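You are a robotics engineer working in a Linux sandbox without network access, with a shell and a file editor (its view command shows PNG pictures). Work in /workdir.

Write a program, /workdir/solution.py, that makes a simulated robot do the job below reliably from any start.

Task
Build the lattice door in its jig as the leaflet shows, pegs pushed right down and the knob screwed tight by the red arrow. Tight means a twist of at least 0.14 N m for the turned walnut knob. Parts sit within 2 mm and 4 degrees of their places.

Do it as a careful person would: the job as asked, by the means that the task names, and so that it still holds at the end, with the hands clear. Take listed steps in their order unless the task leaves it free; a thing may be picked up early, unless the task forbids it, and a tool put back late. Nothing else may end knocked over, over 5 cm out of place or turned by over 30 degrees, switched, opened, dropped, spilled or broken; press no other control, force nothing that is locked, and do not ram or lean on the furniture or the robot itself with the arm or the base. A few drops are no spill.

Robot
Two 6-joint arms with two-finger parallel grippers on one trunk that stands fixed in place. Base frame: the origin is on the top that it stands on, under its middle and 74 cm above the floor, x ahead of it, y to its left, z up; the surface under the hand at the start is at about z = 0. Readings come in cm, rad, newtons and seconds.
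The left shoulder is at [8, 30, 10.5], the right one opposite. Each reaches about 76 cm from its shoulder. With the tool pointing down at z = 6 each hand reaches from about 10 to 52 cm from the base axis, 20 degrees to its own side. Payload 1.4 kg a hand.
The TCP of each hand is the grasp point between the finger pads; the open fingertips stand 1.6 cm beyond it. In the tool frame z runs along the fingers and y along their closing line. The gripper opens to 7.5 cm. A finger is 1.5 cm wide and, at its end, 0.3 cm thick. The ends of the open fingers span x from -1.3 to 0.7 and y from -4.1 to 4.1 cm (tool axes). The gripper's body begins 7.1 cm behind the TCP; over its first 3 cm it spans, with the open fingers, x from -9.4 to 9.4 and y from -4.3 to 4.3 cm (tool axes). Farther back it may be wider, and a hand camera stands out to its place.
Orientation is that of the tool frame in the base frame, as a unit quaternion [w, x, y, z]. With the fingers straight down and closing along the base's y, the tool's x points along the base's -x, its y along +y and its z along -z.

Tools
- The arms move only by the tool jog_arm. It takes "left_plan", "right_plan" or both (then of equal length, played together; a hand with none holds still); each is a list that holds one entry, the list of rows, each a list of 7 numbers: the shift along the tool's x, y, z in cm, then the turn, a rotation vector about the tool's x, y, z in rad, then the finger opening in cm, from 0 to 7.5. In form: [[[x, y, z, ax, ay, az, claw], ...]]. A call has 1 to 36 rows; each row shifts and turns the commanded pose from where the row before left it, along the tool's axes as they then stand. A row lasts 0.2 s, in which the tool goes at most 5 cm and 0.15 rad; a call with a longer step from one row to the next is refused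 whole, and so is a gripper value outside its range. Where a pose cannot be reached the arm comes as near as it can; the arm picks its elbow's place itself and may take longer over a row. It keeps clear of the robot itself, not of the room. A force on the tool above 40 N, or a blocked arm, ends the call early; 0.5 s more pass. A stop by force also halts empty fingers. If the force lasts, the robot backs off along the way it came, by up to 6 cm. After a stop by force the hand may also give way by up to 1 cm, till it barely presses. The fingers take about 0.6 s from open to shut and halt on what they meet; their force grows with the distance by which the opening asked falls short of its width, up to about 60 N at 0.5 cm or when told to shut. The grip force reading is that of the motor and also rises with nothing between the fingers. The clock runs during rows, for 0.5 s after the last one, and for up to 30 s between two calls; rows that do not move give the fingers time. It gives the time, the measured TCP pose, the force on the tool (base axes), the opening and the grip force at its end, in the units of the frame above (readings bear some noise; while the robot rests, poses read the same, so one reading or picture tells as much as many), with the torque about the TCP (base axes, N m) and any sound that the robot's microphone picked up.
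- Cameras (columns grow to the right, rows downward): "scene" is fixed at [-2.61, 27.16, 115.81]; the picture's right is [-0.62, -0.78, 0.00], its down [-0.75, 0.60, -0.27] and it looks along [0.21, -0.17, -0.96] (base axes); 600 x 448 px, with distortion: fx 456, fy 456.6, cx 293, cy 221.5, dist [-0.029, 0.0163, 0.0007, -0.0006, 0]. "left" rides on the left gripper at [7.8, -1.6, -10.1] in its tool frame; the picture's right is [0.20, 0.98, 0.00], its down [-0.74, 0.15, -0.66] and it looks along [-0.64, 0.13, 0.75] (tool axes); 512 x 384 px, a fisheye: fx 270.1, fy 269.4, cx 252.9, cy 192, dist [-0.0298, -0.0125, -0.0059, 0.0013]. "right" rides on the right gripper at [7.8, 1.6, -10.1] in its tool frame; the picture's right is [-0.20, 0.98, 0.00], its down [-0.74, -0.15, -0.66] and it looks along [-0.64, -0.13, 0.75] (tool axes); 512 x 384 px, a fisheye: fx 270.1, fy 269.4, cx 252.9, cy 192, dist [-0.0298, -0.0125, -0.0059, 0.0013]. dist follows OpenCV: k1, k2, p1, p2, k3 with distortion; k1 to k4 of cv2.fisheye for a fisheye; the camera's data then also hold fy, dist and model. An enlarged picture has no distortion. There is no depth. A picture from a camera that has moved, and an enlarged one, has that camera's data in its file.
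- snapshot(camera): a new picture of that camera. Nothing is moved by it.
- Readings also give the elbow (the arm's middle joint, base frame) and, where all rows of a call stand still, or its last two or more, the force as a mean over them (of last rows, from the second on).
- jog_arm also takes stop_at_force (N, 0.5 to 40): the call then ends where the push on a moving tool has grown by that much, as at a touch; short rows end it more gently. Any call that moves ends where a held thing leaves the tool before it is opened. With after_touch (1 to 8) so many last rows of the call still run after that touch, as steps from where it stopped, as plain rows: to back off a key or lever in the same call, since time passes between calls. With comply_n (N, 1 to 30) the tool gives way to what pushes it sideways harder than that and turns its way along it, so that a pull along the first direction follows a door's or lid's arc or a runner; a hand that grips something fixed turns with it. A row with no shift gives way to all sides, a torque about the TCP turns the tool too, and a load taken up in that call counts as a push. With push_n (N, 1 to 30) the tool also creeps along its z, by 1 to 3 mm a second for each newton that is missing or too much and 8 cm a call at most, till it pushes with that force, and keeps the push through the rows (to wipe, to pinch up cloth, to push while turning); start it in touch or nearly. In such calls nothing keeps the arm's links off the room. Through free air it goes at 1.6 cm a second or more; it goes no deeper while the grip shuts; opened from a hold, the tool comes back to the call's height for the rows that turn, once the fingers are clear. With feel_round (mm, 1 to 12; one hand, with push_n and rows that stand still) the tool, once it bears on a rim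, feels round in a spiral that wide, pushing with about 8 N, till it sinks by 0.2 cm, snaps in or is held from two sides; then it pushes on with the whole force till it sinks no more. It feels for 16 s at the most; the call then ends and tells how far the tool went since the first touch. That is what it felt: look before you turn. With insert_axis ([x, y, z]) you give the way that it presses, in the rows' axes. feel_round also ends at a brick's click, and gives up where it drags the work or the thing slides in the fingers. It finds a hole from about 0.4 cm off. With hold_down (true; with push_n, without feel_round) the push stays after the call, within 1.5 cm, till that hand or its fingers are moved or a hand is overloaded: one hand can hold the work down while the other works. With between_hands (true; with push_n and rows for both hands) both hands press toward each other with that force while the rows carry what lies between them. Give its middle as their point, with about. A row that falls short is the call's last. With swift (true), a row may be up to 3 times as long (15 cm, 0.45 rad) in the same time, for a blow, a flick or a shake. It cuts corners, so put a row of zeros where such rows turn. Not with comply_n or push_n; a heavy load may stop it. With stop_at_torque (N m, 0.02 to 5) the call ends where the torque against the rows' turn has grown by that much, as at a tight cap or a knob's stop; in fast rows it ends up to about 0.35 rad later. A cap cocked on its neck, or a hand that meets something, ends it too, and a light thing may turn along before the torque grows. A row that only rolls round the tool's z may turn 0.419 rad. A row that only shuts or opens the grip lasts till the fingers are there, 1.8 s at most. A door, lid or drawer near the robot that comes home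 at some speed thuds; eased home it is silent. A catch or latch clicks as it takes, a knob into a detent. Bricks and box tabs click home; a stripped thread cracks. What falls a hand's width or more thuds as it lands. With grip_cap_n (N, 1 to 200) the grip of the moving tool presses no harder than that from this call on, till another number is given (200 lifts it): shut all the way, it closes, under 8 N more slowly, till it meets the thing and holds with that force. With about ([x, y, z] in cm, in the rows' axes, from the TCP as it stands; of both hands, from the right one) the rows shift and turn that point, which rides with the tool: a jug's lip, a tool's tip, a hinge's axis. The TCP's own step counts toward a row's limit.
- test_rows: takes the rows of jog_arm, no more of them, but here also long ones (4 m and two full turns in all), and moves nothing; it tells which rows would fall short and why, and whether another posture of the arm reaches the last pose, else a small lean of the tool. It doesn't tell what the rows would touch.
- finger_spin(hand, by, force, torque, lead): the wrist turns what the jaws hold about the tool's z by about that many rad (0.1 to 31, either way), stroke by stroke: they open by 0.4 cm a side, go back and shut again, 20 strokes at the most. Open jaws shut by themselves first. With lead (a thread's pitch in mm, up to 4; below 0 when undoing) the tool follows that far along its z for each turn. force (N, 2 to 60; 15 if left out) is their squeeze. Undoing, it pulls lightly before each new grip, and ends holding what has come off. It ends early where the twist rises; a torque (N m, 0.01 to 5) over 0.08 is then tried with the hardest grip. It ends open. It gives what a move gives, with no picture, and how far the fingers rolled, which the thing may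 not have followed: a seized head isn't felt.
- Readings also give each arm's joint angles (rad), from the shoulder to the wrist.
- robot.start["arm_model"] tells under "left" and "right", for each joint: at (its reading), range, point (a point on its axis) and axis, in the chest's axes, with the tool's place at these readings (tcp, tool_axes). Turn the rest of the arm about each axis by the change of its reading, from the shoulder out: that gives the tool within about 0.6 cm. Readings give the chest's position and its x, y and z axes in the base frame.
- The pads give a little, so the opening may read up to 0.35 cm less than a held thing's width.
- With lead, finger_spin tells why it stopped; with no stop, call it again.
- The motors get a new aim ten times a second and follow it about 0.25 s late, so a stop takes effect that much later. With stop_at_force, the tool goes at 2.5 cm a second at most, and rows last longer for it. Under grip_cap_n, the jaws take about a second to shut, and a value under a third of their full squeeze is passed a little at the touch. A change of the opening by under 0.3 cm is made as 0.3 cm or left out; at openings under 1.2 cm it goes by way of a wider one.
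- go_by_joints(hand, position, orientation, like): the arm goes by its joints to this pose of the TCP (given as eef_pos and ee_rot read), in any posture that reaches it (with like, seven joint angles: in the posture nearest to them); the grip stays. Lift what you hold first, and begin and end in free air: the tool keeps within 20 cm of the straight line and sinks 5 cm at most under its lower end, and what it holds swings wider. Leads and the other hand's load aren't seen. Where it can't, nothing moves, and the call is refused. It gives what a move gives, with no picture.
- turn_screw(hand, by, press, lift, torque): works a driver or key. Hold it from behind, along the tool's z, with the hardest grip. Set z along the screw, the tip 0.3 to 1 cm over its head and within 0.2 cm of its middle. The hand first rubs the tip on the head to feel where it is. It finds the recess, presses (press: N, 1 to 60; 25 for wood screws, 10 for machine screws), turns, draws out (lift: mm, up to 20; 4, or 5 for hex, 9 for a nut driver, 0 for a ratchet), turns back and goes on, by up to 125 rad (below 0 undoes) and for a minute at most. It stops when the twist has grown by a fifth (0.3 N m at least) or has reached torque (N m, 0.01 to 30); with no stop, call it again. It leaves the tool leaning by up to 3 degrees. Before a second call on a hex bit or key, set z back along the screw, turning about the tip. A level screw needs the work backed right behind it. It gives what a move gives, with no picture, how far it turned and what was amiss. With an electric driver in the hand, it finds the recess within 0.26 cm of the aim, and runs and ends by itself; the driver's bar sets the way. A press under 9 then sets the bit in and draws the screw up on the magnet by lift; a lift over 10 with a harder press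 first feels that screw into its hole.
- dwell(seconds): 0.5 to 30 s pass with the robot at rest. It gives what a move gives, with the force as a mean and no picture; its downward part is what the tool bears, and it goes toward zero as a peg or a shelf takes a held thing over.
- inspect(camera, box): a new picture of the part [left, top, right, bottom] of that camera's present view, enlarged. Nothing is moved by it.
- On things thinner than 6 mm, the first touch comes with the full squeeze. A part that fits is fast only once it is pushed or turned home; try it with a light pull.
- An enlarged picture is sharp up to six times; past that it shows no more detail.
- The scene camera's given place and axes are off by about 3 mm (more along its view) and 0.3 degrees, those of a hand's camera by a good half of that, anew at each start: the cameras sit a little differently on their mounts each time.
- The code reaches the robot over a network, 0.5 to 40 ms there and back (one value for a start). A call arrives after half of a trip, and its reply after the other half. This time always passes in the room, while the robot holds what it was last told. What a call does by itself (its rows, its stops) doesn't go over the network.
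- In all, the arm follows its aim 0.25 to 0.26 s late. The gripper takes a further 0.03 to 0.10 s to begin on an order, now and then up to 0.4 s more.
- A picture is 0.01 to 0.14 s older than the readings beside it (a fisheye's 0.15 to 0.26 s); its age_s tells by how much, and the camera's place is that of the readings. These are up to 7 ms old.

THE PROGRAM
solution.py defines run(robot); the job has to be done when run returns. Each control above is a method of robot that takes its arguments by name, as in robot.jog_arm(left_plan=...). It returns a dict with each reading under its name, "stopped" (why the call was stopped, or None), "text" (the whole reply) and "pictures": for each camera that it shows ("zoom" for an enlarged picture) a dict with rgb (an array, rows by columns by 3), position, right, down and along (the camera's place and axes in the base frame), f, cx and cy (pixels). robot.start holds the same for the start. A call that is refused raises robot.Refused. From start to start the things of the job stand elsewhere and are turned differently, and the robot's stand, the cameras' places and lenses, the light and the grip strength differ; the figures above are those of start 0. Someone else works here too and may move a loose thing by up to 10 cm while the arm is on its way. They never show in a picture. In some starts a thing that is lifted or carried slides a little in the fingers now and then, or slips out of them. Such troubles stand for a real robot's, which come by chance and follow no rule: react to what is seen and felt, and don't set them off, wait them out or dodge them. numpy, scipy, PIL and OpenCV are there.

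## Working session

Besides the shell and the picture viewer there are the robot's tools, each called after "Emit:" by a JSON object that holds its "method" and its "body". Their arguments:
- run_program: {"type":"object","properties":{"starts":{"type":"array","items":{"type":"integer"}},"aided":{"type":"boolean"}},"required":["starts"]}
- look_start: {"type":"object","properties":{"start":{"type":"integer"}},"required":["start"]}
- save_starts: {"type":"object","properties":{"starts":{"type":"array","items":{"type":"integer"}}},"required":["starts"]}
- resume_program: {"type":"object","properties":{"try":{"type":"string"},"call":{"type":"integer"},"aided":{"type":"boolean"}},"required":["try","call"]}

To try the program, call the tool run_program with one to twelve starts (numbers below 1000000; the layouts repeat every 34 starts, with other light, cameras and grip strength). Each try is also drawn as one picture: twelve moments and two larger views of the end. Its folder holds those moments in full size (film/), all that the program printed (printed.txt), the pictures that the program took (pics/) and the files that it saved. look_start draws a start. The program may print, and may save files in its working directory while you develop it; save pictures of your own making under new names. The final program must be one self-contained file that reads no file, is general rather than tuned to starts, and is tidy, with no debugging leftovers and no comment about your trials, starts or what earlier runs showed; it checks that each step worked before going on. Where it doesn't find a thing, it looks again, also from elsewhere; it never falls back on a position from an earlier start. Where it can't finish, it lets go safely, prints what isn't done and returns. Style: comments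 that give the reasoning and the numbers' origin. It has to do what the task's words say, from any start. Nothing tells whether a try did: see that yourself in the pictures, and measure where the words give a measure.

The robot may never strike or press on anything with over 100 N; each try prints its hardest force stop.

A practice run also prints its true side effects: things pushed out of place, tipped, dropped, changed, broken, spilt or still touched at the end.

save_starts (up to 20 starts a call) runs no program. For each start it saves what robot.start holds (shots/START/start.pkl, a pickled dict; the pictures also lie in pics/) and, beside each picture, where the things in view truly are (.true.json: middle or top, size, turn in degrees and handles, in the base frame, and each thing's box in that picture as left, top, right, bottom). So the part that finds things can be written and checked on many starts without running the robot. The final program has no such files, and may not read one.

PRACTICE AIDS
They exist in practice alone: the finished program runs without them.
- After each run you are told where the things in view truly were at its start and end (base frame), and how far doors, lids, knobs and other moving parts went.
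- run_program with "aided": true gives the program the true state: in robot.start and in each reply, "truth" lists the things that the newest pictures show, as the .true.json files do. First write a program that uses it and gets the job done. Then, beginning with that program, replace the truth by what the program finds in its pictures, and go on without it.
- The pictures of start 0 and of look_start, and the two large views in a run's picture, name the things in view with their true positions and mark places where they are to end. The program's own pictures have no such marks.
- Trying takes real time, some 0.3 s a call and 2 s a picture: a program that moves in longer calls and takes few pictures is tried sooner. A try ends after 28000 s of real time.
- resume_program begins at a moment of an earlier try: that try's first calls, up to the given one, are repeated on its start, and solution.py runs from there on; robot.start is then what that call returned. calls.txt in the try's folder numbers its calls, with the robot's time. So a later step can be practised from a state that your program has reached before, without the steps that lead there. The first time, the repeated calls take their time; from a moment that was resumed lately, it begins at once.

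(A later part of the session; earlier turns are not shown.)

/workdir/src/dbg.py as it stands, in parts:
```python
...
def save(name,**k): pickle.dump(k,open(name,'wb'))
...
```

Emit:
{"method": "run_program", "body": {"starts": [53,54,55,57,59,60,61,62,64,67,68,69]}}

```text
start 53: the program ran to its end; ended at 1793 s after 2657 calls; force stops 0; side effects: none; picture: runs/051_start53/film.png
truly, at the start (base frame, cm): studded cherry stile middle [35.1, 0.8, 1.2], turned 3.0 degrees; cherry door rail middle [25.9, 13.6, 0.8], turned -177.0 degrees; plain cherry stile middle [34.4, 6.8, 0.8], turned 4.0 degrees; cherry door rail middle [46.6, 22.6, 0.8], turned 34.0 degrees; long lattice bar middle [14.6, -10.2, 0.6], turned 114.0 degrees; long lattice bar middle [22.6, -67.0, 1.2], turned -94.0 degrees; short lattice bar middle [43.0, -36.4, 1.5], turned -12.0 degrees; short lattice bar middle [62.0, -45.3, 0.6], turned -12.0 degrees; short lattice bar middle [12.2, -44.8, 0.6], turned 87.0 degrees; pointed walnut brace middle [36.5, -42.6, 1.5], turned 7.0 degrees; walnut peg middle [38.3, -63.7, 1.4], turned 83.0 degrees; pointed walnut brace middle [35.1, -68.9, 0.6], turned -129.0 degrees; walnut peg middle [35.8, -61.5, 2.3], turned -90.0 degrees; pointed walnut brace middle [49.7, -43.9, 0.6], turned 30.0 degrees; walnut peg middle [44.0, -71.4, 1.4], turned 180.0 degrees; pointed walnut brace middle [32.8, -47.5, 1.5], turned 153.0 degrees
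truly, at the end (base frame, cm): studded cherry stile middle [25.5, -18.0, 2.4], turned -90.0 degrees; cherry door rail middle [34.0, -29.1, 2.0], turned 0.0 degrees; plain cherry stile middle [42.6, -18.1, 2.0], turned 90.0 degrees; cherry door rail middle [34.1, -7.0, 2.0], turned 180.0 degrees; long lattice bar middle [31.6, -18.0, 2.2], turned 90.0 degrees; long lattice bar middle [36.5, -18.0, 2.2], turned 90.0 degrees; short lattice bar middle [34.0, -18.0, 2.2], turned 0.0 degrees; short lattice bar middle [34.1, -13.1, 2.2], turned 0.0 degrees; short lattice bar middle [34.0, -23.0, 2.2], turned 180.0 degrees; pointed walnut brace middle [29.0, -25.5, 2.2], turned -45.0 degrees; pointed walnut brace middle [39.0, -25.6, 2.2], turned -135.0 degrees; walnut peg middle [25.4, -29.1, 2.6], turned -124.0 degrees; pointed walnut brace middle [39.0, -10.6, 2.2], turned -46.0 degrees; walnut peg middle [42.6, -7.0, 2.6], turned -11.0 degrees; pointed walnut brace middle [29.0, -10.5, 2.2], turned -135.0 degrees; walnut peg middle [42.6, -29.1, 2.6], turned -56.0 degrees
The door is built.

start 54: the program ran to its end; ended at 2043 s after 2953 calls; force stops 0; side effects: none; picture: runs/051_start54/film.png
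truly, at the start (base frame, cm): studded cherry stile middle [38.4, 20.9, 1.2], turned -177.0 degrees; cherry door rail middle [33.7, 35.4, 0.8], turned 177.0 degrees; plain cherry stile middle [33.8, 27.9, 0.8], turned -2.0 degrees; cherry door rail middle [33.9, 45.8, 0.8], turned -7.0 degrees; long lattice bar middle [33.5, -17.5, 1.5], turned 0.0 degrees; long lattice bar middle [39.8, -26.5, 1.5], turned 1.0 degrees; short lattice bar middle [33.5, -23.5, 1.5], turned 0.0 degrees; short lattice bar middle [11.0, -44.7, 0.6], turned 54.0 degrees; short lattice bar middle [33.5, -29.5, 1.5], turned 0.0 degrees; pointed walnut brace middle [47.0, -31.9, 1.1], turned 13.0 degrees; walnut peg middle [26.0, -32.4, 2.3], turned -69.0 degrees; pointed walnut brace middle [12.4, -12.5, 0.6], turned 145.0 degrees; walnut peg middle [32.2, -35.8, 2.3], turned -172.0 degrees; pointed walnut brace middle [50.3, -42.6, 0.6], turned 92.0 degrees; walnut peg middle [28.3, -44.1, 1.4], turned 97.0 degrees; pointed walnut brace middle [20.0, -24.6, 1.1], turned 166.0 degrees
truly, at the end (base frame, cm): studded cherry stile middle [25.5, 2.0, 2.4], turned -90.0 degrees; cherry door rail middle [34.1, 13.0, 2.0], turned 180.0 degrees; plain cherry stile middle [42.6, 1.9, 2.0], turned 90.0 degrees; cherry door rail middle [34.0, -9.1, 2.0], turned 0.0 degrees; long lattice bar middle [31.5, 2.0, 2.2], turned 90.0 degrees; long lattice bar middle [36.5, 1.9, 2.2], turned 90.0 degrees; short lattice bar middle [34.0, 1.9, 2.2], turned 0.0 degrees; short lattice bar middle [34.0, 6.9, 2.2], turned 180.0 degrees; short lattice bar middle [34.0, -3.1, 2.2], turned 0.0 degrees; pointed walnut brace middle [39.0, 9.5, 2.2], turned -45.0 degrees; walnut peg middle [25.5, 13.0, 2.6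], turned 56.0 degrees; pointed walnut brace middle [29.0, 9.5, 2.2], turned -135.0 degrees; walnut peg middle [25.4, -9.1, 2.6], turned -124.0 degrees; pointed walnut brace middle [29.0, -5.5, 2.2], turned -45.0 degrees; walnut peg middle [42.6, -9.1, 2.6], turned 101.0 degrees; pointed walnut brace middle [38.9, -5.6, 2.2], turned -135.0 degrees
The door is built.

start 55: the program ran to its end; ended at 2125 s after 3744 calls; force stops 0; side effects: none; picture: runs/051_start55/film.png
truly, at the start (base frame, cm): studded cherry stile middle [31.6, 32.1, 1.2], turned -5.0 degrees; cherry door rail middle [22.6, 43.6, 0.8], turned -176.0 degrees; plain cherry stile middle [34.5, 37.5, 0.8], turned 0.0 degrees; cherry door rail middle [50.6, 45.6, 0.8], turned -14.0 degrees; long lattice bar middle [33.5, -7.5, 1.5], turned 0.0 degrees; long lattice bar middle [33.5, -10.5, 1.5], turned 0.0 degrees; short lattice bar middle [59.3, -23.4, 0.6], turned 142.0 degrees; short lattice bar middle [14.3, -19.7, 0.6], turned -31.0 degrees; short lattice bar middle [12.8, -2.4, 0.6], turned -129.0 degrees; pointed walnut brace middle [19.1, 8.8, 1.2], turned -143.0 degrees; walnut peg middle [33.7, -34.2, 1.4], turned -125.0 degrees; pointed walnut brace middle [18.1, -37.9, 0.6], turned 171.0 degrees; walnut peg middle [33.8, -29.0, 2.3], turned 177.0 degrees; pointed walnut brace middle [26.0, -38.8, 0.6], turned -144.0 degrees; walnut peg middle [40.7, -40.5, 1.4], turned 171.0 degrees; pointed walnut brace middle [39.4, -4.1, 0.6], turned -169.0 degrees
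truly, at the end (base frame, cm): studded cherry stile middle [25.5, 12.1, 2.4], turned -90.0 degrees; cherry door rail middle [34.1, 23.1, 2.0], turned 180.0 degrees; plain cherry stile middle [42.6, 11.9, 2.0], turned 90.0 degrees; cherry door rail middle [34.0, 0.9, 2.0], turned 0.0 degrees; long lattice bar middle [31.5, 12.0, 2.2], turned -90.0 degrees; long lattice bar middle [36.5, 11.9, 2.2], turned -90.0 degrees; short lattice bar middle [34.0, 17.0, 2.2], turned 0.0 degrees; short lattice bar middle [34.0, 7.0, 2.2], turned 180.0 degrees; short lattice bar middle [34.0, 12.0, 2.2], turned 0.0 degrees; pointed walnut brace middle [29.0, 4.5, 2.2], turned -44.0 degrees; walnut peg middle [25.4, 1.0, 2.6], turned -124.0 degrees; pointed walnut brace middle [39.1, 4.5, 2.2], turned 44.0 degrees; walnut peg middle [25.5, 23.1, 2.6], turned -35.0 degrees; pointed walnut brace middle [29.0, 19.5, 2.2], turned 45.0 degrees; walnut peg middle [42.6, 23.0, 2.6], turned -79.0 degrees; pointed walnut brace middle [39.0, 19.4, 2.2], turned -46.0 degrees
The door is built.

start 57: the program ran to its end; ended at 2130 s after 3460 calls; force stops 0; side effects: none; picture: runs/051_start57/film.png
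truly, at the start (base frame, cm): studded cherry stile middle [39.1, 41.1, 1.2], turned 5.0 degrees; cherry door rail middle [35.2, 55.2, 0.8], turned 180.0 degrees; plain cherry stile middle [28.0, 49.1, 0.8], turned 0.0 degrees; cherry door rail middle [28.8, 64.4, 0.8], turned -177.0 degrees; long lattice bar middle [33.5, 2.5, 1.5], turned 0.0 degrees; long lattice bar middle [33.5, -0.5, 1.5], turned 0.0 degrees; short lattice bar middle [33.5, -3.5, 1.5], turned 0.0 degrees; short lattice bar middle [49.8, 22.1, 0.6], turned 96.0 degrees; short lattice bar middle [13.1, -10.1, 0.6], turned 35.0 degrees; pointed walnut brace middle [33.5, -30.8, 0.6], turned -32.0 degrees; walnut peg middle [28.4, -27.0, 1.4], turned 89.0 degrees; pointed walnut brace middle [54.3, -25.2, 0.6], turned -103.0 degrees; walnut peg middle [46.0, -25.7, 1.4], turned -101.0 degrees; pointed walnut brace middle [35.4, -10.8, 1.5], turned -10.0 degrees; walnut peg middle [41.4, -17.0, 2.3], turned 59.0 degrees; pointed walnut brace middle [59.0, -15.5, 0.6], turned 140.0 degrees
truly, at the end (base frame, cm): studded cherry stile middle [25.5, 21.9, 2.4], turned -90.0 degrees; cherry door rail middle [34.1, 33.0, 2.0], turned 180.0 degrees; plain cherry stile middle [42.6, 21.9, 2.0], turned 90.0 degrees; cherry door rail middle [34.0, 10.9, 2.0], turned 0.0 degrees; long lattice bar middle [31.5, 22.0, 2.2], turned -90.0 degrees; long lattice bar middle [36.5, 22.0, 2.2], turned -90.0 degrees; short lattice bar middle [34.0, 27.0, 2.2], turned 0.0 degrees; short lattice bar middle [34.0, 17.0, 2.2], turned 0.0 degrees; short lattice bar middle [34.0, 22.0, 2.2], turned -180.0 degrees; pointed walnut brace middle [29.0, 29.5, 2.2], turned -135.0 degrees; walnut peg middle [25.4, 10.9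, 2.6], turned -124.0 degrees; pointed walnut brace middle [39.1, 14.5, 2.2], turned -135.0 degrees; pointed walnut brace middle [29.0, 14.5, 2.2], turned -45.0 degrees; walnut peg middle [42.6, 10.9, 2.6], turned -101.0 degrees; pointed walnut brace middle [39.1, 29.4, 2.2], turned -45.0 degrees; walnut peg middle [42.6, 33.0, 2.6], turned -146.0 degrees
The door is built.

start 59: the program ran to its end; ended at 1975 s after 3157 calls; force stops 0; side effects: none; picture: runs/051_start59/film.png
truly, at the start (base frame, cm): studded cherry stile middle [23.7, 23.4, 1.2], turned -173.0 degrees; cherry door rail middle [32.5, 39.5, 0.8], turned -7.0 degrees; plain cherry stile middle [31.8, 10.9, 0.8], turned -1.0 degrees; cherry door rail middle [37.4, 32.4, 0.8], turned 3.0 degrees; long lattice bar middle [28.9, -40.9, 1.5], turned 7.0 degrees; long lattice bar middle [55.0, -37.1, 0.6], turned -45.0 degrees; short lattice bar middle [43.9, -36.5, 1.5], turned 82.0 degrees; short lattice bar middle [33.5, -36.5, 1.5], turned 0.0 degrees; short lattice bar middle [32.9, -62.5, 0.6], turned 152.0 degrees; pointed walnut brace middle [17.7, -21.5, 0.6], turned -112.0 degrees; walnut peg middle [19.4, -51.2, 1.4], turned -81.0 degrees; pointed walnut brace middle [20.7, -35.7, 0.8], turned -24.0 degrees; walnut peg middle [35.8, -51.5, 2.3], turned -90.0 degrees; pointed walnut brace middle [12.4, -49.8, 0.6], turned -131.0 degrees; walnut peg middle [47.6, -55.5, 1.4], turned 131.0 degrees; pointed walnut brace middle [31.8, -46.4, 1.5], turned 69.0 degrees
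truly, at the end (base frame, cm): studded cherry stile middle [25.5, -8.0, 2.4], turned -90.0 degrees; cherry door rail middle [34.0, -19.1, 2.0], turned 0.0 degrees; plain cherry stile middle [42.6, -8.0, 2.0], turned 90.0 degrees; cherry door rail middle [34.1, 3.1, 2.0], turned 180.0 degrees; long lattice bar middle [31.5, -8.0, 2.2], turned 90.0 degrees; long lattice bar middle [36.5, -8.0, 2.2], turned 90.0 degrees; short lattice bar middle [34.0, -8.0, 2.2], turned -180.0 degrees; short lattice bar middle [34.0, -13.0, 2.2], turned 0.0 degrees; short lattice bar middle [34.0, -3.0, 2.2], turned -180.0 degrees; pointed walnut brace middle [39.0, -15.5, 2.2], turned -135.0 degrees; pointed walnut brace middle [39.1, -0.5, 2.2], turned -45.0 degrees; walnut peg middle [25.4, -19.1, 2.6], turned -34.0 degrees; pointed walnut brace middle [29.1, -15.5, 2.2], turned -45.0 degrees; walnut peg middle [42.6, 3.0, 2.6], turned -166.0 degrees; pointed walnut brace middle [29.0, -0.5, 2.2], turned -136.0 degrees; walnut peg middle [42.6, -19.1, 2.6], turned -34.0 degrees
The door is built.

start 60: the program ran to its end; ended at 1988 s after 3232 calls; force stops 0; side effects: none; picture: runs/051_start60/film.png
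truly, at the start (base frame, cm): studded cherry stile middle [38.4, 41.2, 1.2], turned 171.0 degrees; cherry door rail middle [30.0, 66.5, 0.8], turned 174.0 degrees; plain cherry stile middle [40.1, 51.7, 0.8], turned -5.0 degrees; cherry door rail middle [14.6, 49.1, 0.8], turned 10.0 degrees; long lattice bar middle [50.8, 9.2, 0.6], turned -84.0 degrees; long lattice bar middle [33.5, -0.5, 1.5], turned 0.0 degrees; short lattice bar middle [29.9, -30.4, 0.6], turned 7.0 degrees; short lattice bar middle [33.5, -6.5, 1.5], turned 0.0 degrees; short lattice bar middle [33.5, -9.5, 1.5], turned 0.0 degrees; pointed walnut brace middle [20.2, -17.3, 0.2], turned -58.0 degrees; walnut peg middle [32.5, -21.5, 2.3], turned -90.0 degrees; pointed walnut brace middle [35.0, 4.6, 1.3], turned 47.0 degrees; walnut peg middle [38.8, -15.2, 2.3], turned 57.0 degrees; pointed walnut brace middle [21.2, -8.8, 0.8], turned 129.0 degrees; walnut peg middle [40.5, -12.2, 2.3], turned -46.0 degrees; pointed walnut brace middle [58.3, -18.3, 0.6], turned 91.0 degrees
truly, at the end (base frame, cm): studded cherry stile middle [25.5, 22.0, 2.4], turned -90.0 degrees; cherry door rail middle [34.1, 33.1, 2.0], turned 180.0 degrees; plain cherry stile middle [42.6, 21.9, 2.0], turned 90.0 degrees; cherry door rail middle [34.0, 10.9, 2.0], turned 0.0 degrees; long lattice bar middle [36.5, 22.0, 2.2], turned -90.0 degrees; long lattice bar middle [31.5, 22.0, 2.2], turned -90.0 degrees; short lattice bar middle [34.1, 27.0, 2.2], turned 180.0 degrees; short lattice bar middle [34.0, 17.0, 2.2], turned 0.0 degrees; short lattice bar middle [34.0, 22.0, 2.2], turned 0.0 degrees; pointed walnut brace middle [29.1, 29.5, 2.2], turned 45.0 degrees; walnut peg middle [25.4, 11.0, 2.6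], turned 101.0 degrees; pointed walnut brace middle [29.1, 14.5, 2.2], turned 135.0 degrees; walnut peg middle [25.5, 33.1, 2.6], turned -146.0 degrees; pointed walnut brace middle [39.0, 14.5, 2.2], turned -135.0 degrees; walnut peg middle [42.6, 10.9, 2.6], turned -11.0 degrees; pointed walnut brace middle [39.0, 29.4, 2.2], turned 135.0 degrees
The door is built.

start 61: the program ran to its end; ended at 2013 s after 2855 calls; force stops 0; side effects: none; picture: runs/051_start61/film.png
truly, at the start (base frame, cm): studded cherry stile middle [34.9, 37.5, 1.2], turned 2.0 degrees; cherry door rail middle [31.0, 47.8, 0.8], turned -178.0 degrees; plain cherry stile middle [34.9, 42.2, 0.8], turned -1.0 degrees; cherry door rail middle [26.8, 60.8, 0.8], turned -128.0 degrees; long lattice bar middle [47.7, -14.2, 0.6], turned 92.0 degrees; long lattice bar middle [33.5, -5.5, 1.5], turned 0.0 degrees; short lattice bar middle [33.5, -8.5, 1.5], turned 0.0 degrees; short lattice bar middle [33.5, -11.5, 1.5], turned 0.0 degrees; short lattice bar middle [33.5, -14.5, 1.5], turned 0.0 degrees; pointed walnut brace middle [38.9, 0.5, 0.6], turned 20.0 degrees; walnut peg middle [22.3, -32.0, 1.4], turned 20.0 degrees; pointed walnut brace middle [28.1, -26.4, 1.5], turned -62.0 degrees; walnut peg middle [32.0, -35.5, 1.4], turned 122.0 degrees; pointed walnut brace middle [43.8, -14.3, 1.5], turned 103.0 degrees; walnut peg middle [38.9, -24.4, 2.3], turned -20.0 degrees; pointed walnut brace middle [53.1, -24.7, 0.6], turned -108.0 degrees
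truly, at the end (base frame, cm): studded cherry stile middle [25.5, 16.9, 2.4], turned -90.0 degrees; cherry door rail middle [34.0, 5.9, 2.0], turned 0.0 degrees; plain cherry stile middle [42.6, 16.9, 2.0], turned 90.0 degrees; cherry door rail middle [34.1, 28.0, 2.0], turned 180.0 degrees; long lattice bar middle [36.5, 17.0, 2.2], turned 90.0 degrees; long lattice bar middle [31.5, 17.0, 2.2], turned -90.0 degrees; short lattice bar middle [34.0, 17.0, 2.2], turned 0.0 degrees; short lattice bar middle [34.0, 12.0, 2.2], turned 0.0 degrees; short lattice bar middle [34.0, 21.9, 2.2], turned 180.0 degrees; pointed walnut brace middle [39.1, 24.4, 2.2], turned 135.0 degrees; walnut peg middle [25.4, 5.9, 2.6], turned 33.0 degrees; pointed walnut brace middle [29.1, 9.5, 2.2], turned -45.0 degrees; walnut peg middle [25.5, 28.0, 2.6], turned -102.0 degrees; pointed walnut brace middle [39.1, 9.5, 2.2], turned -136.0 degrees; walnut peg middle [42.6, 5.9, 2.6], turned 11.0 degrees; pointed walnut brace middle [29.1, 24.5, 2.2], turned -135.0 degrees
The door is built.

start 62: the program ran to its end; ended at 1772 s after 2096 calls; force stops 0; side effects: none; picture: runs/051_start62/film.png
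truly, at the start (base frame, cm): studded cherry stile middle [31.6, 1.3, 1.2], turned -5.0 degrees; cherry door rail middle [33.1, 12.8, 0.8], turned -179.0 degrees; plain cherry stile middle [34.3, 7.3, 0.8], turned -2.0 degrees; cherry door rail middle [34.3, 26.4, 0.8], turned 143.0 degrees; long lattice bar middle [8.8, -59.0, 0.6], turned 119.0 degrees; long lattice bar middle [49.2, -27.0, 0.6], turned -88.0 degrees; short lattice bar middle [17.7, -43.7, 1.1], turned 148.0 degrees; short lattice bar middle [49.6, -59.7, 1.2], turned 1.0 degrees; short lattice bar middle [33.5, -49.5, 1.5], turned 0.0 degrees; pointed walnut brace middle [25.7, -72.4, 0.6], turned 57.0 degrees; walnut peg middle [35.3, -68.0, 1.4], turned -124.0 degrees; pointed walnut brace middle [51.9, -47.7, 0.6], turned 11.0 degrees; walnut peg middle [35.8, -61.5, 2.3], turned -90.0 degrees; pointed walnut brace middle [62.2, -59.9, 0.6], turned -102.0 degrees; walnut peg middle [38.0, -59.3, 2.3], turned 178.0 degrees; pointed walnut brace middle [56.9, -66.9, 0.6], turned 2.0 degrees
truly, at the end (base frame, cm): studded cherry stile middle [25.5, -18.0, 2.4], turned -90.0 degrees; cherry door rail middle [34.0, -29.1, 2.0], turned 0.0 degrees; plain cherry stile middle [42.6, -18.1, 2.0], turned 90.0 degrees; cherry door rail middle [34.1, -6.9, 2.0], turned 180.0 degrees; long lattice bar middle [31.5, -18.0, 2.2], turned -90.0 degrees; long lattice bar middle [36.5, -18.0, 2.2], turned -90.0 degrees; short lattice bar middle [34.0, -13.0, 2.2], turned 180.0 degrees; short lattice bar middle [34.0, -23.0, 2.2], turned 0.0 degrees; short lattice bar middle [34.0, -18.0, 2.2], turned 0.0 degrees; pointed walnut brace middle [29.1, -25.5, 2.2], turned -45.0 degrees; walnut peg middle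 [42.6, -29.1, 2.6], turned -79.0 degrees; pointed walnut brace middle [29.1, -10.5, 2.2], turned 45.0 degrees; pointed walnut brace middle [39.1, -10.5, 2.2], turned 135.0 degrees; walnut peg middle [25.4, -29.0, 2.6], turned 147.0 degrees; pointed walnut brace middle [39.0, -25.5, 2.2], turned 45.0 degrees; walnut peg middle [42.6, -7.0, 2.6], turned 146.0 degrees
The door is built.

start 64: the program ran to its end; ended at 2024 s after 3369 calls; force stops 0; side effects: none; picture: runs/051_start64/film.png
truly, at the start (base frame, cm): studded cherry stile middle [33.2, 42.2, 1.2], turned -4.0 degrees; cherry door rail middle [49.8, 21.6, 0.8], turned -85.0 degrees; plain cherry stile middle [34.0, 51.9, 0.8], turned -22.0 degrees; cherry door rail middle [21.5, 70.3, 0.8], turned -67.0 degrees; long lattice bar middle [33.5, 2.5, 1.5], turned 0.0 degrees; long lattice bar middle [33.5, -0.5, 1.5], turned 0.0 degrees; short lattice bar middle [56.9, -26.8, 0.6], turned -110.0 degrees; short lattice bar middle [11.7, -10.7, 0.6], turned 59.0 degrees; short lattice bar middle [33.5, -9.5, 1.5], turned 0.0 degrees; pointed walnut brace middle [62.3, -9.0, 0.6], turned -150.0 degrees; walnut peg middle [29.2, -21.4, 1.3], turned -89.0 degrees; pointed walnut brace middle [22.3, -29.4, 0.6], turned 110.0 degrees; walnut peg middle [35.8, -21.5, 2.3], turned -90.0 degrees; pointed walnut brace middle [51.5, -2.3, 0.6], turned 169.0 degrees; walnut peg middle [49.5, -25.3, 1.4], turned -133.0 degrees; pointed walnut brace middle [16.1, -31.5, 0.6], turned -149.0 degrees
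truly, at the end (base frame, cm): studded cherry stile middle [25.5, 22.1, 2.4], turned -90.0 degrees; cherry door rail middle [34.0, 10.9, 2.0], turned 0.0 degrees; plain cherry stile middle [42.6, 21.9, 2.0], turned 90.0 degrees; cherry door rail middle [34.1, 33.1, 2.0], turned 180.0 degrees; long lattice bar middle [36.5, 22.0, 2.2], turned -90.0 degrees; long lattice bar middle [31.5, 22.0, 2.2], turned -90.0 degrees; short lattice bar middle [34.0, 27.0, 2.2], turned 180.0 degrees; short lattice bar middle [34.0, 22.0, 2.2], turned 180.0 degrees; short lattice bar middle [34.0, 17.0, 2.2], turned 0.0 degrees; pointed walnut brace middle [39.1, 14.5, 2.2], turned 45.0 degrees; walnut peg middle [42.6, 33.0, 2.6], turned -146.0 degrees; pointed walnut brace middle [29.1, 14.5, 2.2], turned -46.0 degrees; walnut peg middle [25.4, 11.0, 2.6], turned 56.0 degrees; pointed walnut brace middle [29.0, 29.5, 2.2], turned 45.0 degrees; walnut peg middle [42.6, 10.9, 2.6], turned -79.0 degrees; pointed walnut brace middle [39.0, 29.5, 2.2], turned -45.0 degrees
The door is built.

start 67: the program ran to its end; ended at 1799 s after 2594 calls; force stops 0; side effects: none; picture: runs/051_start67/film.png
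truly, at the start (base frame, cm): studded cherry stile middle [35.0, 0.5, 1.2], turned -4.0 degrees; cherry door rail middle [29.8, 14.6, 0.8], turned 169.0 degrees; plain cherry stile middle [30.8, 6.9, 0.8], turned -2.0 degrees; cherry door rail middle [34.4, 29.9, 0.8], turned -19.0 degrees; long lattice bar middle [18.1, -55.5, 1.1], turned 67.0 degrees; long lattice bar middle [32.3, -39.7, 1.5], turned 2.0 degrees; short lattice bar middle [18.9, -25.0, 0.6], turned -106.0 degrees; short lattice bar middle [32.6, -45.7, 1.5], turned 2.0 degrees; short lattice bar middle [20.1, -72.1, 0.6], turned 37.0 degrees; pointed walnut brace middle [31.7, -52.0, 1.5], turned 166.0 degrees; walnut peg middle [30.2, -68.4, 1.4], turned -133.0 degrees; pointed walnut brace middle [46.9, -67.8, 0.6], turned 170.0 degrees; walnut peg middle [32.6, -58.6, 2.3], turned 126.0 degrees; pointed walnut brace middle [52.7, -46.5, 0.6], turned 23.0 degrees; pointed walnut brace middle [38.9, -65.8, 0.6], turned 140.0 degrees; turned walnut knob middle [25.7, -60.6, 2.3], turned -88.0 degrees
truly, at the end (base frame, cm): studded cherry stile middle [25.5, -18.0, 2.4], turned -90.0 degrees; cherry door rail middle [34.1, -7.0, 2.0], turned 180.0 degrees; plain cherry stile middle [42.6, -18.1, 2.0], turned 90.0 degrees; cherry door rail middle [34.0, -29.1, 2.0], turned 0.0 degrees; long lattice bar middle [36.5, -18.1, 2.2], turned -90.0 degrees; long lattice bar middle [31.5, -18.1, 2.2], turned 90.0 degrees; short lattice bar middle [34.0, -18.1, 2.2], turned -180.0 degrees; short lattice bar middle [34.0, -23.1, 2.2], turned 0.0 degrees; short lattice bar middle [34.0, -13.1, 2.2], turned 180.0 degrees; pointed walnut brace middle [29.0, -25.6, 2.2], turned 135.0 degrees; pointed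 walnut brace middle [39.0, -10.6, 2.2], turned 134.0 degrees; walnut peg middle [25.4, -29.1, 2.6], turned 169.0 degrees; pointed walnut brace middle [38.9, -25.6, 2.2], turned 46.0 degrees; walnut peg middle [42.6, -7.0, 2.6], turned -35.0 degrees; pointed walnut brace middle [29.0, -10.5, 2.2], turned -135.0 degrees; walnut peg middle [42.6, -29.1, 2.6], turned 101.0 degrees
The door is built.

start 68: the program ran to its end; ended at 1918 s after 3115 calls; force stops 0; side effects: none; picture: runs/051_start68/film.png
truly, at the start (base frame, cm): studded cherry stile middle [29.1, 36.9, 1.2], turned 4.0 degrees; cherry door rail middle [26.5, 51.0, 0.8], turned -175.0 degrees; plain cherry stile middle [36.3, 42.4, 0.8], turned -180.0 degrees; cherry door rail middle [26.8, 62.9, 0.8], turned -19.0 degrees; long lattice bar middle [49.7, 3.9, 0.6], turned -101.0 degrees; long lattice bar middle [33.5, -5.5, 1.5], turned 0.0 degrees; short lattice bar middle [33.5, -8.5, 1.5], turned 0.0 degrees; short lattice bar middle [14.1, -26.5, 0.6], turned 97.0 degrees; short lattice bar middle [33.5, -14.5, 1.5], turned 0.0 degrees; pointed walnut brace middle [45.6, -33.4, 0.6], turned -42.0 degrees; walnut peg middle [27.8, -22.0, 2.3], turned 179.0 degrees; pointed walnut brace middle [60.0, -17.2, 0.6], turned -79.0 degrees; walnut peg middle [27.7, -37.5, 1.4], turned -71.0 degrees; pointed walnut brace middle [46.6, -17.0, 0.2], turned 117.0 degrees; walnut peg middle [39.1, -26.5, 2.3], turned -90.0 degrees; pointed walnut brace middle [20.6, -34.0, 0.6], turned -42.0 degrees
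truly, at the end (base frame, cm): studded cherry stile middle [25.5, 17.0, 2.4], turned -90.0 degrees; cherry door rail middle [34.1, 28.1, 2.0], turned 180.0 degrees; plain cherry stile middle [42.6, 16.9, 2.0], turned 90.0 degrees; cherry door rail middle [34.0, 5.9, 2.0], turned 0.0 degrees; long lattice bar middle [31.5, 17.0, 2.2], turned 90.0 degrees; long lattice bar middle [36.5, 16.9, 2.2], turned -90.0 degrees; short lattice bar middle [34.1, 17.0, 2.2], turned 0.0 degrees; short lattice bar middle [34.0, 22.0, 2.2], turned 180.0 degrees; short lattice bar middle [34.0, 12.0, 2.2], turned 180.0 degrees; pointed walnut brace middle [29.0, 24.5, 2.2], turned -135.0 degrees; walnut peg middle [25.4, 6.0, 2.6], turned 146.0 degrees; pointed walnut brace middle [39.0, 24.4, 2.2], turned -45.0 degrees; walnut peg middle [25.5, 28.1, 2.6], turned 101.0 degrees; pointed walnut brace middle [39.0, 9.5, 2.2], turned -135.0 degrees; walnut peg middle [42.6, 5.9, 2.6], turned 56.0 degrees; pointed walnut brace middle [29.0, 9.5, 2.2], turned -45.0 degrees
The door is built.

start 69: the program ran to its end; ended at 2022 s after 3311 calls; force stops 0; side effects: none; picture: runs/051_start69/film.png
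truly, at the start (base frame, cm): studded cherry stile middle [33.9, 31.1, 1.2], turned -1.0 degrees; cherry door rail middle [35.8, 44.0, 0.8], turned 176.0 degrees; plain cherry stile middle [34.1, 36.9, 0.8], turned -7.0 degrees; cherry door rail middle [22.6, 57.8, 0.8], turned 65.0 degrees; long lattice bar middle [58.0, -19.5, 0.6], turned -112.0 degrees; long lattice bar middle [14.1, -3.2, 0.6], turned -62.0 degrees; short lattice bar middle [30.2, -39.7, 1.1], turned -82.0 degrees; short lattice bar middle [33.5, -16.5, 1.5], turned 0.0 degrees; short lattice bar middle [44.2, -15.2, 1.5], turned 84.0 degrees; pointed walnut brace middle [29.3, -13.6, 1.5], turned -180.0 degrees; walnut peg middle [33.1, -26.9, 2.3], turned -8.0 degrees; pointed walnut brace middle [28.3, -27.3, 1.5], turned 0.0 degrees; walnut peg middle [35.8, -31.5, 2.3], turned -90.0 degrees; pointed walnut brace middle [35.0, -21.3, 1.5], turned 178.0 degrees; walnut peg middle [50.9, -36.1, 1.4], turned -74.0 degrees; pointed walnut brace middle [18.8, -41.4, 0.6], turned 144.0 degrees
truly, at the end (base frame, cm): studded cherry stile middle [25.5, 12.0, 2.4], turned -90.0 degrees; cherry door rail middle [34.1, 23.1, 2.0], turned 180.0 degrees; plain cherry stile middle [42.6, 11.9, 2.0], turned 90.0 degrees; cherry door rail middle [34.0, 0.9, 2.0], turned 0.0 degrees; long lattice bar middle [36.5, 12.0, 2.2], turned 90.0 degrees; long lattice bar middle [31.5, 12.0, 2.2], turned -90.0 degrees; short lattice bar middle [34.0, 7.0, 2.2], turned 0.0 degrees; short lattice bar middle [34.0, 12.0, 2.2], turned 180.0 degrees; short lattice bar middle [34.0, 17.0, 2.2], turned 180.0 degrees; pointed walnut brace middle [29.0, 4.5, 2.2], turned -45.0 degrees; walnut peg middle [25.4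, 1.0, 2.6], turned 56.0 degrees; pointed walnut brace middle [39.1, 4.5, 2.2], turned -135.0 degrees; walnut peg middle [25.5, 23.1, 2.6], turned 56.0 degrees; pointed walnut brace middle [29.1, 19.5, 2.2], turned 45.0 degrees; walnut peg middle [42.6, 23.0, 2.6], turned -169.0 degrees; pointed walnut brace middle [39.0, 19.4, 2.2], turned -45.0 degrees
The door is built.
```

```bash
cd /workdir; ls runs/051_start53 runs/051_start53/film; cat runs/051_start*/printed.txt | sort | uniq -c; python3 -c "
from PIL import Image
im=Image.open('runs/051_start53/film.png'); print(im.size)"
```

```text
runs/051_start53:
calls.txt
film
film.png
pics
printed.txt
solution.py

runs/051_start53/film:
00_0s.png
01_59s.png
02_102s.png
03_185s.png
04_270s.png
05_429s.png
06_592s.png
07_862s.png
08_1008s.png
09_1244s.png
10_1459s.png
11_1793s.png
     12 The door is built.
(1280, 1000)
```

View /workdir/runs/051_start53/film.png

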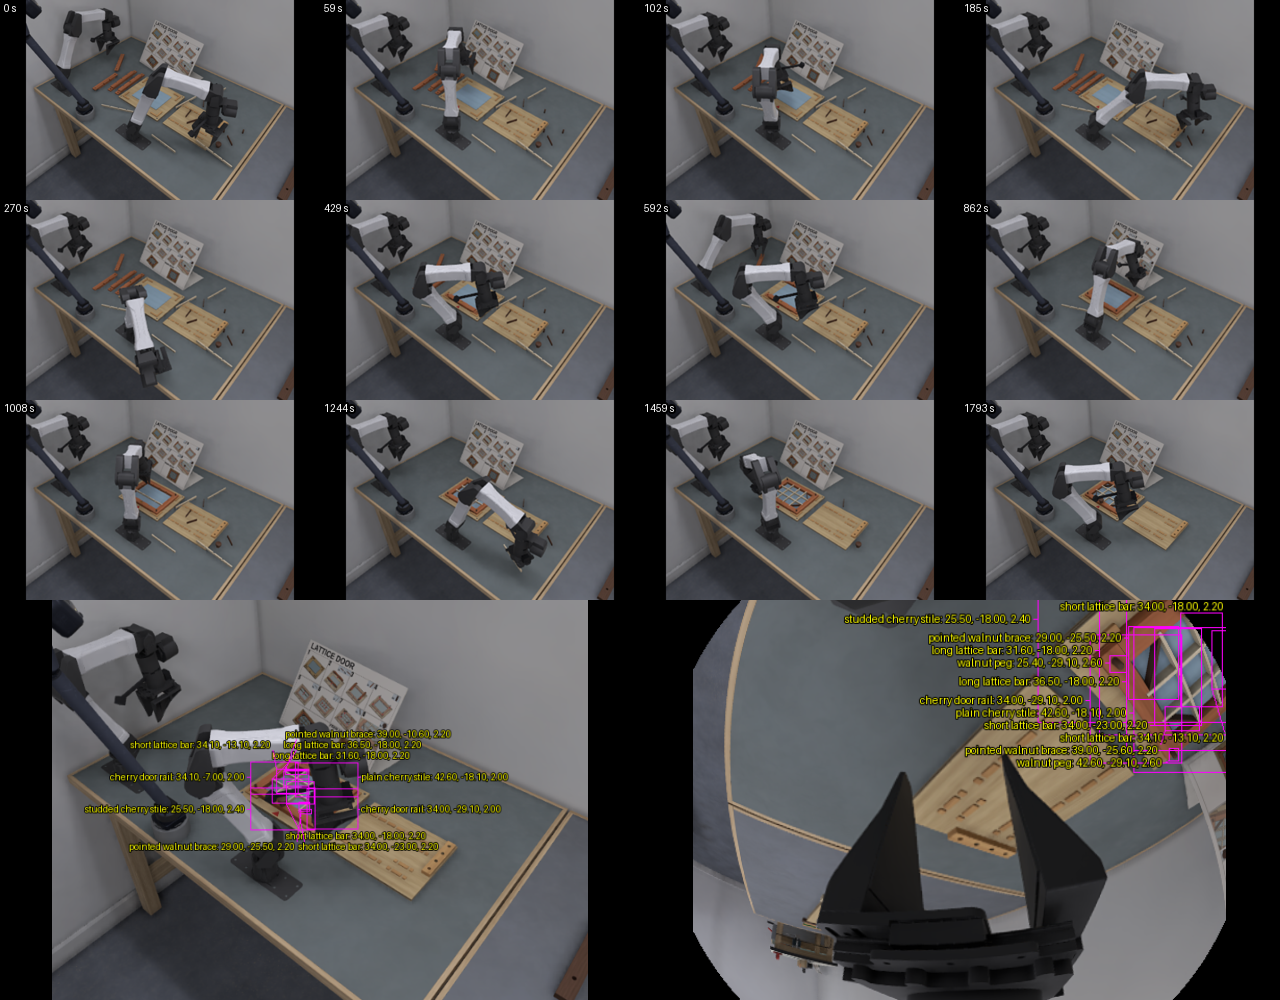

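```bash
cd /workdir; ls runs/051_start53/pics | wc -l; ls runs/051_start53/pics | tail -24; tail -40 runs/051_start53/calls.txt | cut -c1-260; cat parts/85_knob.py
```

```text
1278
909_zoom.json
909_zoom.png
910_zoom.json
910_zoom.png
931_zoom.json
931_zoom.png
932_zoom.json
932_zoom.png
933_zoom.json
933_zoom.png
935_zoom.json
935_zoom.png
936_zoom.json
936_zoom.png
937_zoom.json
937_zoom.png
943_zoom.json
943_zoom.png
944_zoom.json
944_zoom.png
947_zoom.json
947_zoom.png
948_zoom.json
948_zoom.png
2618 1742.9 s jog_arm
2619 1744.2 s jog_arm
2620 1745.6 s jog_arm
2621 1746.9 s jog_arm
2622 1748.2 s jog_arm
2623 1749.5 s jog_arm
2624 1750.9 s jog_arm
2625 1752.2 s jog_arm
2626 1753.5 s jog_arm
2627 1754.9 s jog_arm
2628 1756.2 s jog_arm
2629 1757.5 s jog_arm
2630 1758.8 s jog_arm
2631 1759.8 s jog_arm
2632 1767.1 s jog_arm
2633 1767.1 s inspect
2634 1767.2 s inspect
2635 1768.2 s jog_arm
2636 1769.1 s jog_arm
2637 1770.0 s jog_arm
2638 1771.0 s jog_arm
2639 1772.9 s jog_arm
2640 1774.2 s jog_arm
2641 1775.5 s jog_arm
2642 1776.5 s jog_arm
2643 1778.2 s jog_arm
2644 1778.7 s test_rows
2645 1781.4 s jog_arm
2646 1781.4 s inspect
2647 1781.4 s inspect
2648 1781.7 s test_rows
2649 1783.2 s jog_arm
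2650 1783.2 s inspect
2651 1783.2 s inspect
2652 1783.2 s inspect
2653 1783.3 s inspect
2654 1784.8 s dwell
2655 1785.8 s dwell
2656 1785.8 s test_rows
2657 1792.8 s jog_arm
# ------------------------------------------------------------------------------------------------ the knob

# The knob is turned by the wrist, stroke by stroke. The pads slip on it at about 0.01 N m for each newton of grip,
# so a gentle grip cannot harm a thread that binds, and a firm one gives twice the 0.14 N m that is asked.
GENTLE, FIRM = 10, 26
TIGHT = 0.22  # the twist that has to be felt beyond that of the free knob, well clear of the reading's noise
STARTED = 0.6  # how far the knob has to go down once its thread meets the stud's; a turn is 0.1 cm


def sweep(bench, arm, knob, where, hold):
    """The angles, in steps of 0.1 rad, between which the hand can be turned clockwise about the knob's axis."""
    room = bench.room(arm, knob)

    def free(angle):
        q = arm.reach(where @ turned(angle * Z) @ inv(hold), 0.15)
        return q is not None and room.clearance(arm.spheres(q, 5, False)) > 0.2 and arm.allowed(q)

    return [max(itertools.takewhile(free, way * 0.1 * np.arange(40)), key=abs, default=0.0) for way in (1, -1)]


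def turn_about(arm, where, hold, angles, down=0.0):
    """Turn the hand about the knob's axis from one angle to another, pressing down. Returns the twist then felt."""
    angles = np.linspace(*angles, 1 + math.ceil(abs(angles[1] - angles[0]) / 0.13))
    arm.glide([where @ turned(angle * Z) @ inv(hold) for angle in angles], [(hold[:3, 3], -down * Z)] * len(angles))
    return arm.reply[arm.name + "_ft_torque"][2]


def start_thread(bench, arm, where, watched):
    """Set the knob on its stud, where it sinks 0.2 cm below the stud's top, and give it a first turn. From then
    on it must not be lifted, as the door would come along."""
    entry = LEADS[KNOB].entry
    for attempt in range(6):
        guide = Guide(arm, where, 1, 1)
        for height in (1.2, 0.4):
            guide.steer(height=entry + height)
            align(bench, arm, watched)
        guide.state.update(height=entry + 0.25)
        arm.settle(guide.tool(**guide.state), 0.04, 6)
        guide.tell("above")  #DBG
        pushes = (1 + 0.4 * attempt) * np.array([(1, 0), (0, 1), (-1, 0), (0, -1), (0, 0)])
        guide.go((3, dict(height=STARTED)), (2, dict(down=2.5)), *[(2, dict(forth=a, aside=b)) for a, b in pushes])
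        align(bench, arm, watched)
        guide.tell("seen")  #DBG
        if guide.height() < (entry + STARTED) / 2 and np.linalg.norm(guide.offset()) < 0.2:
            break
        guide.go((2, dict(down=0)), (4, dict(height=entry + 1.2)))
    else:
        raise Trouble("the knob does not go on its stud")
    bench.park(bench.other(arm))
    knob, hold, arm.load, arm.hold = Thing(KNOB, shifted(where, STARTED * Z)), arm.hold, None, None
    bench.loose.append(knob)
    arm.play(grip_cap_n=GENTLE)
    turn_about(arm, knob.pose, hold, (0, sweep(bench, arm, knob, knob.pose, hold)[1]), 2.5)
    let_go(arm, SPARES[0])


def knob_height(bench, arm, where, height):
    """Learn where the hand is, and measure how high the knob stands over its place, if it shows there."""
    where = shifted(where, height * Z)
    views = close_ups(bench, arm, KNOB, where) + [bench.view(arm)]
    before = arm.tool  #DBG
    arm.locate(views, door(bench), [(KNOB.shape, where, 0.2)])
    fit = match(views[:1], [(KNOB.shape, where)], where, [0.04, 0.04, 0.15, 0.003, 0.003, 1e-4], bench.bodies(-0.02))
    log("  knob %.2f %d" % (fit.score, fit.support), (fit.motion @ where - where)[:3, 3] + height * Z, "arm", (arm.tool - before)[:3, 3])  #DBG
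    dump("knob", views[0], fit)  #DBG
    return height + (fit.motion @ where - where)[2, 3] if fit.sound else None


def screw_home(bench, slot, knob):
    """Run the knob down its stud with a gentle grip, and once it is seen to be down, turn it with a firm one till
    the twist has been felt three times. The twist swings as the pads slip, so it is read every 0.25 rad."""
    where, ways = slot_pose(bench, slot), ways_to_fit(bench, slot, knob)
    if not ways:
        raise Trouble("there is no room to turn the knob")
    _, arm, grip, *_ = ways[bench.setbacks // 2 % len(ways)]
    bench.park(bench.other(arm))
    hold = inv(stance(arm, bench.room(arm, knob, parked=True), KNOB, where, grip, SPARES[1])) @ where
    first, last = sweep(bench, arm, knob, where, hold)
    log("  sweep", arm.name, first, last)  #DBG
    bench.travel(arm, shifted(where @ turned(first * Z) @ inv(hold), HOVER * Z), 5)
    bench.loose.remove(knob)
    bench.hints.append(knob.place)
    height, free, felt, firm = np.clip(knob.place[2] - where[2, 3], 0, STARTED), [], 0, FIRM
    for _ in range(round(90 / max(first - last, 1))):  # over twice the turns that it takes
        height = knob_height(bench, arm, where, height)
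        if height is None:
            raise Trouble("the knob is not on its stud")
        here = shifted(where, max(height, 0) * Z)
        arm.steer(here @ turned(first * Z) @ inv(hold))
        arm.settle(here @ turned(first * Z) @ inv(hold), 0.06, 3)
        arm.play(opening=0, grip_cap_n=GENTLE if height > 0.1 else firm)
        if abs(arm.width - 2 * KNOB.half[0] + 0.1) > 0.3:
            raise Trouble("the fingers did not get the knob")
        if height > 0.1:
            free.append(turn_about(arm, here, hold, (first, last), 2))
            log("  free", free[-1], arm.width, arm.reply[arm.name + "_finger_force"])  #DBG
        else:
            angles = np.linspace(first, last, 1 + math.ceil((first - last) / 0.25))
            idle = np.median(free or 0.05)
            twists = (turn_about(arm, here, hold, pair, 1) - idle for pair in zip(angles, angles[1:]))
            twists = (log("  twist %.2f" % t, arm.reply[arm.name + "_finger_force"]) or t for t in twists)  #DBG
            felt += len(list(itertools.islice((twist for twist in twists if twist > TIGHT), 3 - felt)))
            firm += 6 * (height < 0.04)
        arm.play(opening=5)
        if felt == 3:
            arm.rise(HOVER)
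            confirm(bench, arm, slot)
            return bench.hints.pop()
        turn_about(arm, here, hold, (last, first))
    raise Trouble("the knob does not come tight")
```

```bash
cd /workdir; cat parts/90_job.py
```

```text
# ------------------------------------------------------------------------------------------------- the job

PATIENCE = 5400  # seconds; the 17 parts take about two minutes each


def on_jig(bench, thing):
    places = apply(inv(bench.jig) @ thing.pose, thing.kind.spheres[:, :3])
    return np.any(np.all(np.abs(places[:, :2]) < (STOP_X, STOP_Y), axis=1))


def choose(bench, slots):
    """The best carry or shove toward one of these slots, with its part and its slot. What lies on the jig is in
    the way, so it goes first."""
    kind, first = slots[0].kind, bench.setbacks // 3 % len(slots)
    strays = [thing for thing in bench.loose if on_jig(bench, thing)]
    for thing in (thing for thing in strays if thing.kind is not kind):
        takes = ways_to_take(bench, thing, thing.pose)
        carry = by_way_of_mat(bench, thing, thing.kind.rest_of(thing.pose), takes, any_way(bench, thing.kind), 4)
        if carry:
            return carry, thing, None
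    things = [thing for thing in bench.loose if thing.kind is kind]
    for some in [[thing] for thing in things if thing in strays and len(things) > 1] + [things]:
        takes = {thing: ways_to_take(bench, thing, thing.pose) for thing in some}
        least = min((carry.cost for carries in takes.values() for carry in carries), default=math.inf)
        shoves = [(way, thing, None) for thing in some if least > 5.5 for way in ways_to_shove(bench, thing)]
        if any(way.cost < least for way, _, _ in shoves):
            return min(shoves, key=lambda option: option[0].cost)
        for effort, slot in itertools.product((1, 4), slots[first:] + slots[:first]):
            best = plan(bench, takes, slot, effort)
            if best:
                return *best, slot
    bench.loose = [thing for thing in bench.loose if thing.kind.material != kind.material]
    for arm in bench.arms:
        arm.refusals.clear()
    survey(bench)
    raise Trouble(f"no {kind.name} was to be had")


def advance(bench, slots):
    """Bring a part one carry nearer to one of these slots, or screw the knob home if it stands on its stud."""
    for thing in bench.loose:
        if thing.kind is slots[0].kind is KNOB and thing.pose[2, 2] > 0.95:
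            if gap(thing.pose, slot_pose(bench, slots[0]))[0] < 1.1:
                return screw_home(bench, slots[0], thing)
    way, thing, slot = choose(bench, slots)
    if isinstance(way, Shove):
        log("SHOVE", thing.kind.name, way.arm.name, "cost %.1f" % way.cost, face(thing), thing.place, (thing.pose @ way.tools)[:, :3, 3].round(1).tolist())  #DBG
        return shove(bench, way.arm, thing, *way.tools)
    _, arm, grip, spare, target, relay = way
    log("CARRY", thing.kind.name, arm.name, "cost %.1f" % _, face(thing), thing.place, None if target is None else target[:3, 3], "RELAY" * bool(relay), "spare", spare, "resort" * all(grip is not g for g in thing.kind.grips), "cant" * bool(grip.after))  #DBG
    take(bench, arm, thing, grip, spare)
    grip = grip.after or grip
    if relay:
        hand_over(bench, arm, grip, *relay)
        arm, grip = bench.other(arm), relay[1]
    if target is None:
        insert(bench, arm, slot, grip)
    else:
        set_down(bench, arm, grip, target)


def places_aside(bench, arm):
    """Grips and poses with which the held part can go down on the mat, as near to upright as its hold allows."""
    thing, room = Thing(arm.load, arm.tool @ arm.hold), bench.room(arm, parked=True)
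    for rest in sorted(thing.kind.rests, key=thing.kind.turns_left):
        grip = Grip(0, inv(rest) @ pose(0.4 * Z) @ rest @ inv(arm.hold), arm.width)  # the tips may stick out below it
        for where in itertools.islice(free_places(bench, thing, rest, [arm], 2), 400 * suits(thing.kind, rest, grip)):
            if stance(arm, room, thing.kind, where, grip, SPARES[0]) is not None:
                yield grip, where


def put_aside(bench, arm, tries):
    """Put the held part down, to be looked at and taken anew: on the mat, or if that fails, right where it is."""
    choices = list(itertools.islice(places_aside(bench, arm), 1 + 5 * tries)) if tries < 3 else []
    if choices:
        set_down(bench, arm, *choices[-1])
        bench.hints.append(bench.loose.pop().place)
    else:
        spheres = carried(arm.tool @ arm.hold, arm.load.spheres)
        drop = (spheres[:, 2] - spheres[:, 3] - bench.room(arm).heights(spheres[:, :3])).min()
        bench.hints.append(arm.tool[:3, 3])
        arm.move(shifted(arm.tool, -max(drop, 0) * Z), 0.5)
        let_go(arm, SPARES[1])


def clear_hands(bench, tries):
    """After trouble: draw both hands out, the empty one first, and put down what is held."""
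    for arm in sorted(bench.arms, key=lambda arm: bool(arm.load)):
        arm.took(arm.robot.dwell(seconds=0.5))
        if arm.load and arm.width < 0.15:
            bench.hints.append(arm.tool[:3, 3])
            arm.load = arm.hold = None
        if not arm.load and arm.opening == 0:
            arm.play(opening=arm.width + SPARES[1], rest=2)
        if arm.tool[2, 3] < 8 or gap(arm.tool, bench.other(arm).tool)[0] < 6 and not arm.load:
            arm.rise(HOVER + 1)
    for arm in bench.arms:
        if arm.load:
            put_aside(bench, arm, tries)


def persist(bench, action, *arguments, tries=4):
    """Do something, and after any trouble, be it a refused call or sums that a bad picture has thrown out, clear
    the hands and do it anew."""
    failures = 0  # to clear the hands
    for attempt in range(tries):
        try:
            if attempt:
                failures += 1
                clear_hands(bench, failures - 1)
                failures = 0
            return action(bench, *arguments)
        except Exception:
            log("TROUBLE", sys.exc_info()[1], *(["BUG", __import__("traceback").format_exc()] if sys.exc_info()[0] is not Trouble else []))  #DBG
            bench.setbacks += 1
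            if attempt == tries - 1:
                raise


def open_slots(bench):
    """What is left of the leaflet's first step that is not done."""
    return next(filter(None, ([slot for slot in step if slot not in bench.placed] for step in STEPS)), [])


def fit_one(bench):
    """Fill one more slot. A part may need a few carries, to be turned over or brought nearer."""
    for _ in range(10):
        VIEWS.clear()  #DBG
        if max(arm.reply["time_s"] for arm in bench.arms) > PATIENCE:
            raise Trouble("it all takes far too long")
        while bench.hints:
            look_round(bench, bench.hints.pop())
        slots = open_slots(bench)
        if slots:
            advance(bench, slots)
        if not slots or slots != open_slots(bench):
            return
    raise Trouble(f"the {slots[0].kind.name} does not get to its place")


def build(bench):
    """Work through the leaflet: 17 parts, and a few more rounds for any that come out again."""
    for _ in range(24):
        if not open_slots(bench):
            return
        if open_slots(bench) in STEPS: checkpoint(bench, open_slots(bench)[0].kind.name)  #DBG
        bench.setbacks = 0
        persist(bench, fit_one, tries=20)
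    raise Trouble("parts come out again and again")


def withdraw(bench):
    clear_hands(bench, 0)
    for arm in bench.arms:
        bench.park(arm)


def run(robot):
    robot = Counted(robot)  #DBG
    bench = Bench(robot)
    try:
        first = persist(bench, find_jig, tries=2)
        for arm in (first, bench.other(first)):
            persist(bench, set_up, arm)
        while bench.surveys < 3 and any(lacking(bench).values()):
            persist(bench, survey)
        save("scan.pkl", views=[pack(v) for v in VIEWS], scan=bench.scan, jig=bench.jig, tray=bench.tray, leaflet=bench.leaflet)  #DBG
        build(bench)
        print("The door is built.")
    except Exception as trouble:
        left = collections.Counter(slot.kind.name for step in STEPS for slot in step if slot not in bench.placed)
        print(f"Stopped, as {trouble}. Not fitted:", ", ".join(f"{count} x {name}" for name, count in left.items()))
    try:
        persist(bench, withdraw, tries=6)
    except Exception as trouble:
        print(f"The arms are not parked, as {trouble}.")
```

```bash
cd /workdir; cat > src/ends.py <<'E'
import sys,glob,re,os
from PIL import Image,ImageDraw
dirs=sorted(glob.glob('/workdir/runs/%s_start*'%sys.argv[1]))
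W=400
tiles=[]
for d in dirs:
    fs=sorted(glob.glob(d+'/pics/*_zoom.png'),key=lambda f:int(os.path.basename(f).split('_')[0]))
    t=Image.new('RGB',(W*2*3//2,W*3//4*2//2*1))
    last=fs[-6:]
    tiles.append((d,last))
cols=6
w,h=260,195
for part in range(2):
    sel=tiles[part*6:part*6+6]
    if not sel: break
    im=Image.new('RGB',(cols*w,len(sel)*h))
    for r,(d,last) in enumerate(sel):
        for c,f in enumerate(last):
            p=Image.open(f).convert('RGB'); p.thumbnail((w,h)); im.paste(p,(c*w,r*h))
        ImageDraw.Draw(im).text((2,r*h+2),os.path.basename(d),fill='yellow')
    im.save('/workdir/tmp/ends%d.png'%part)
E
python3 src/ends.py 051
```

```text
(no output)
```

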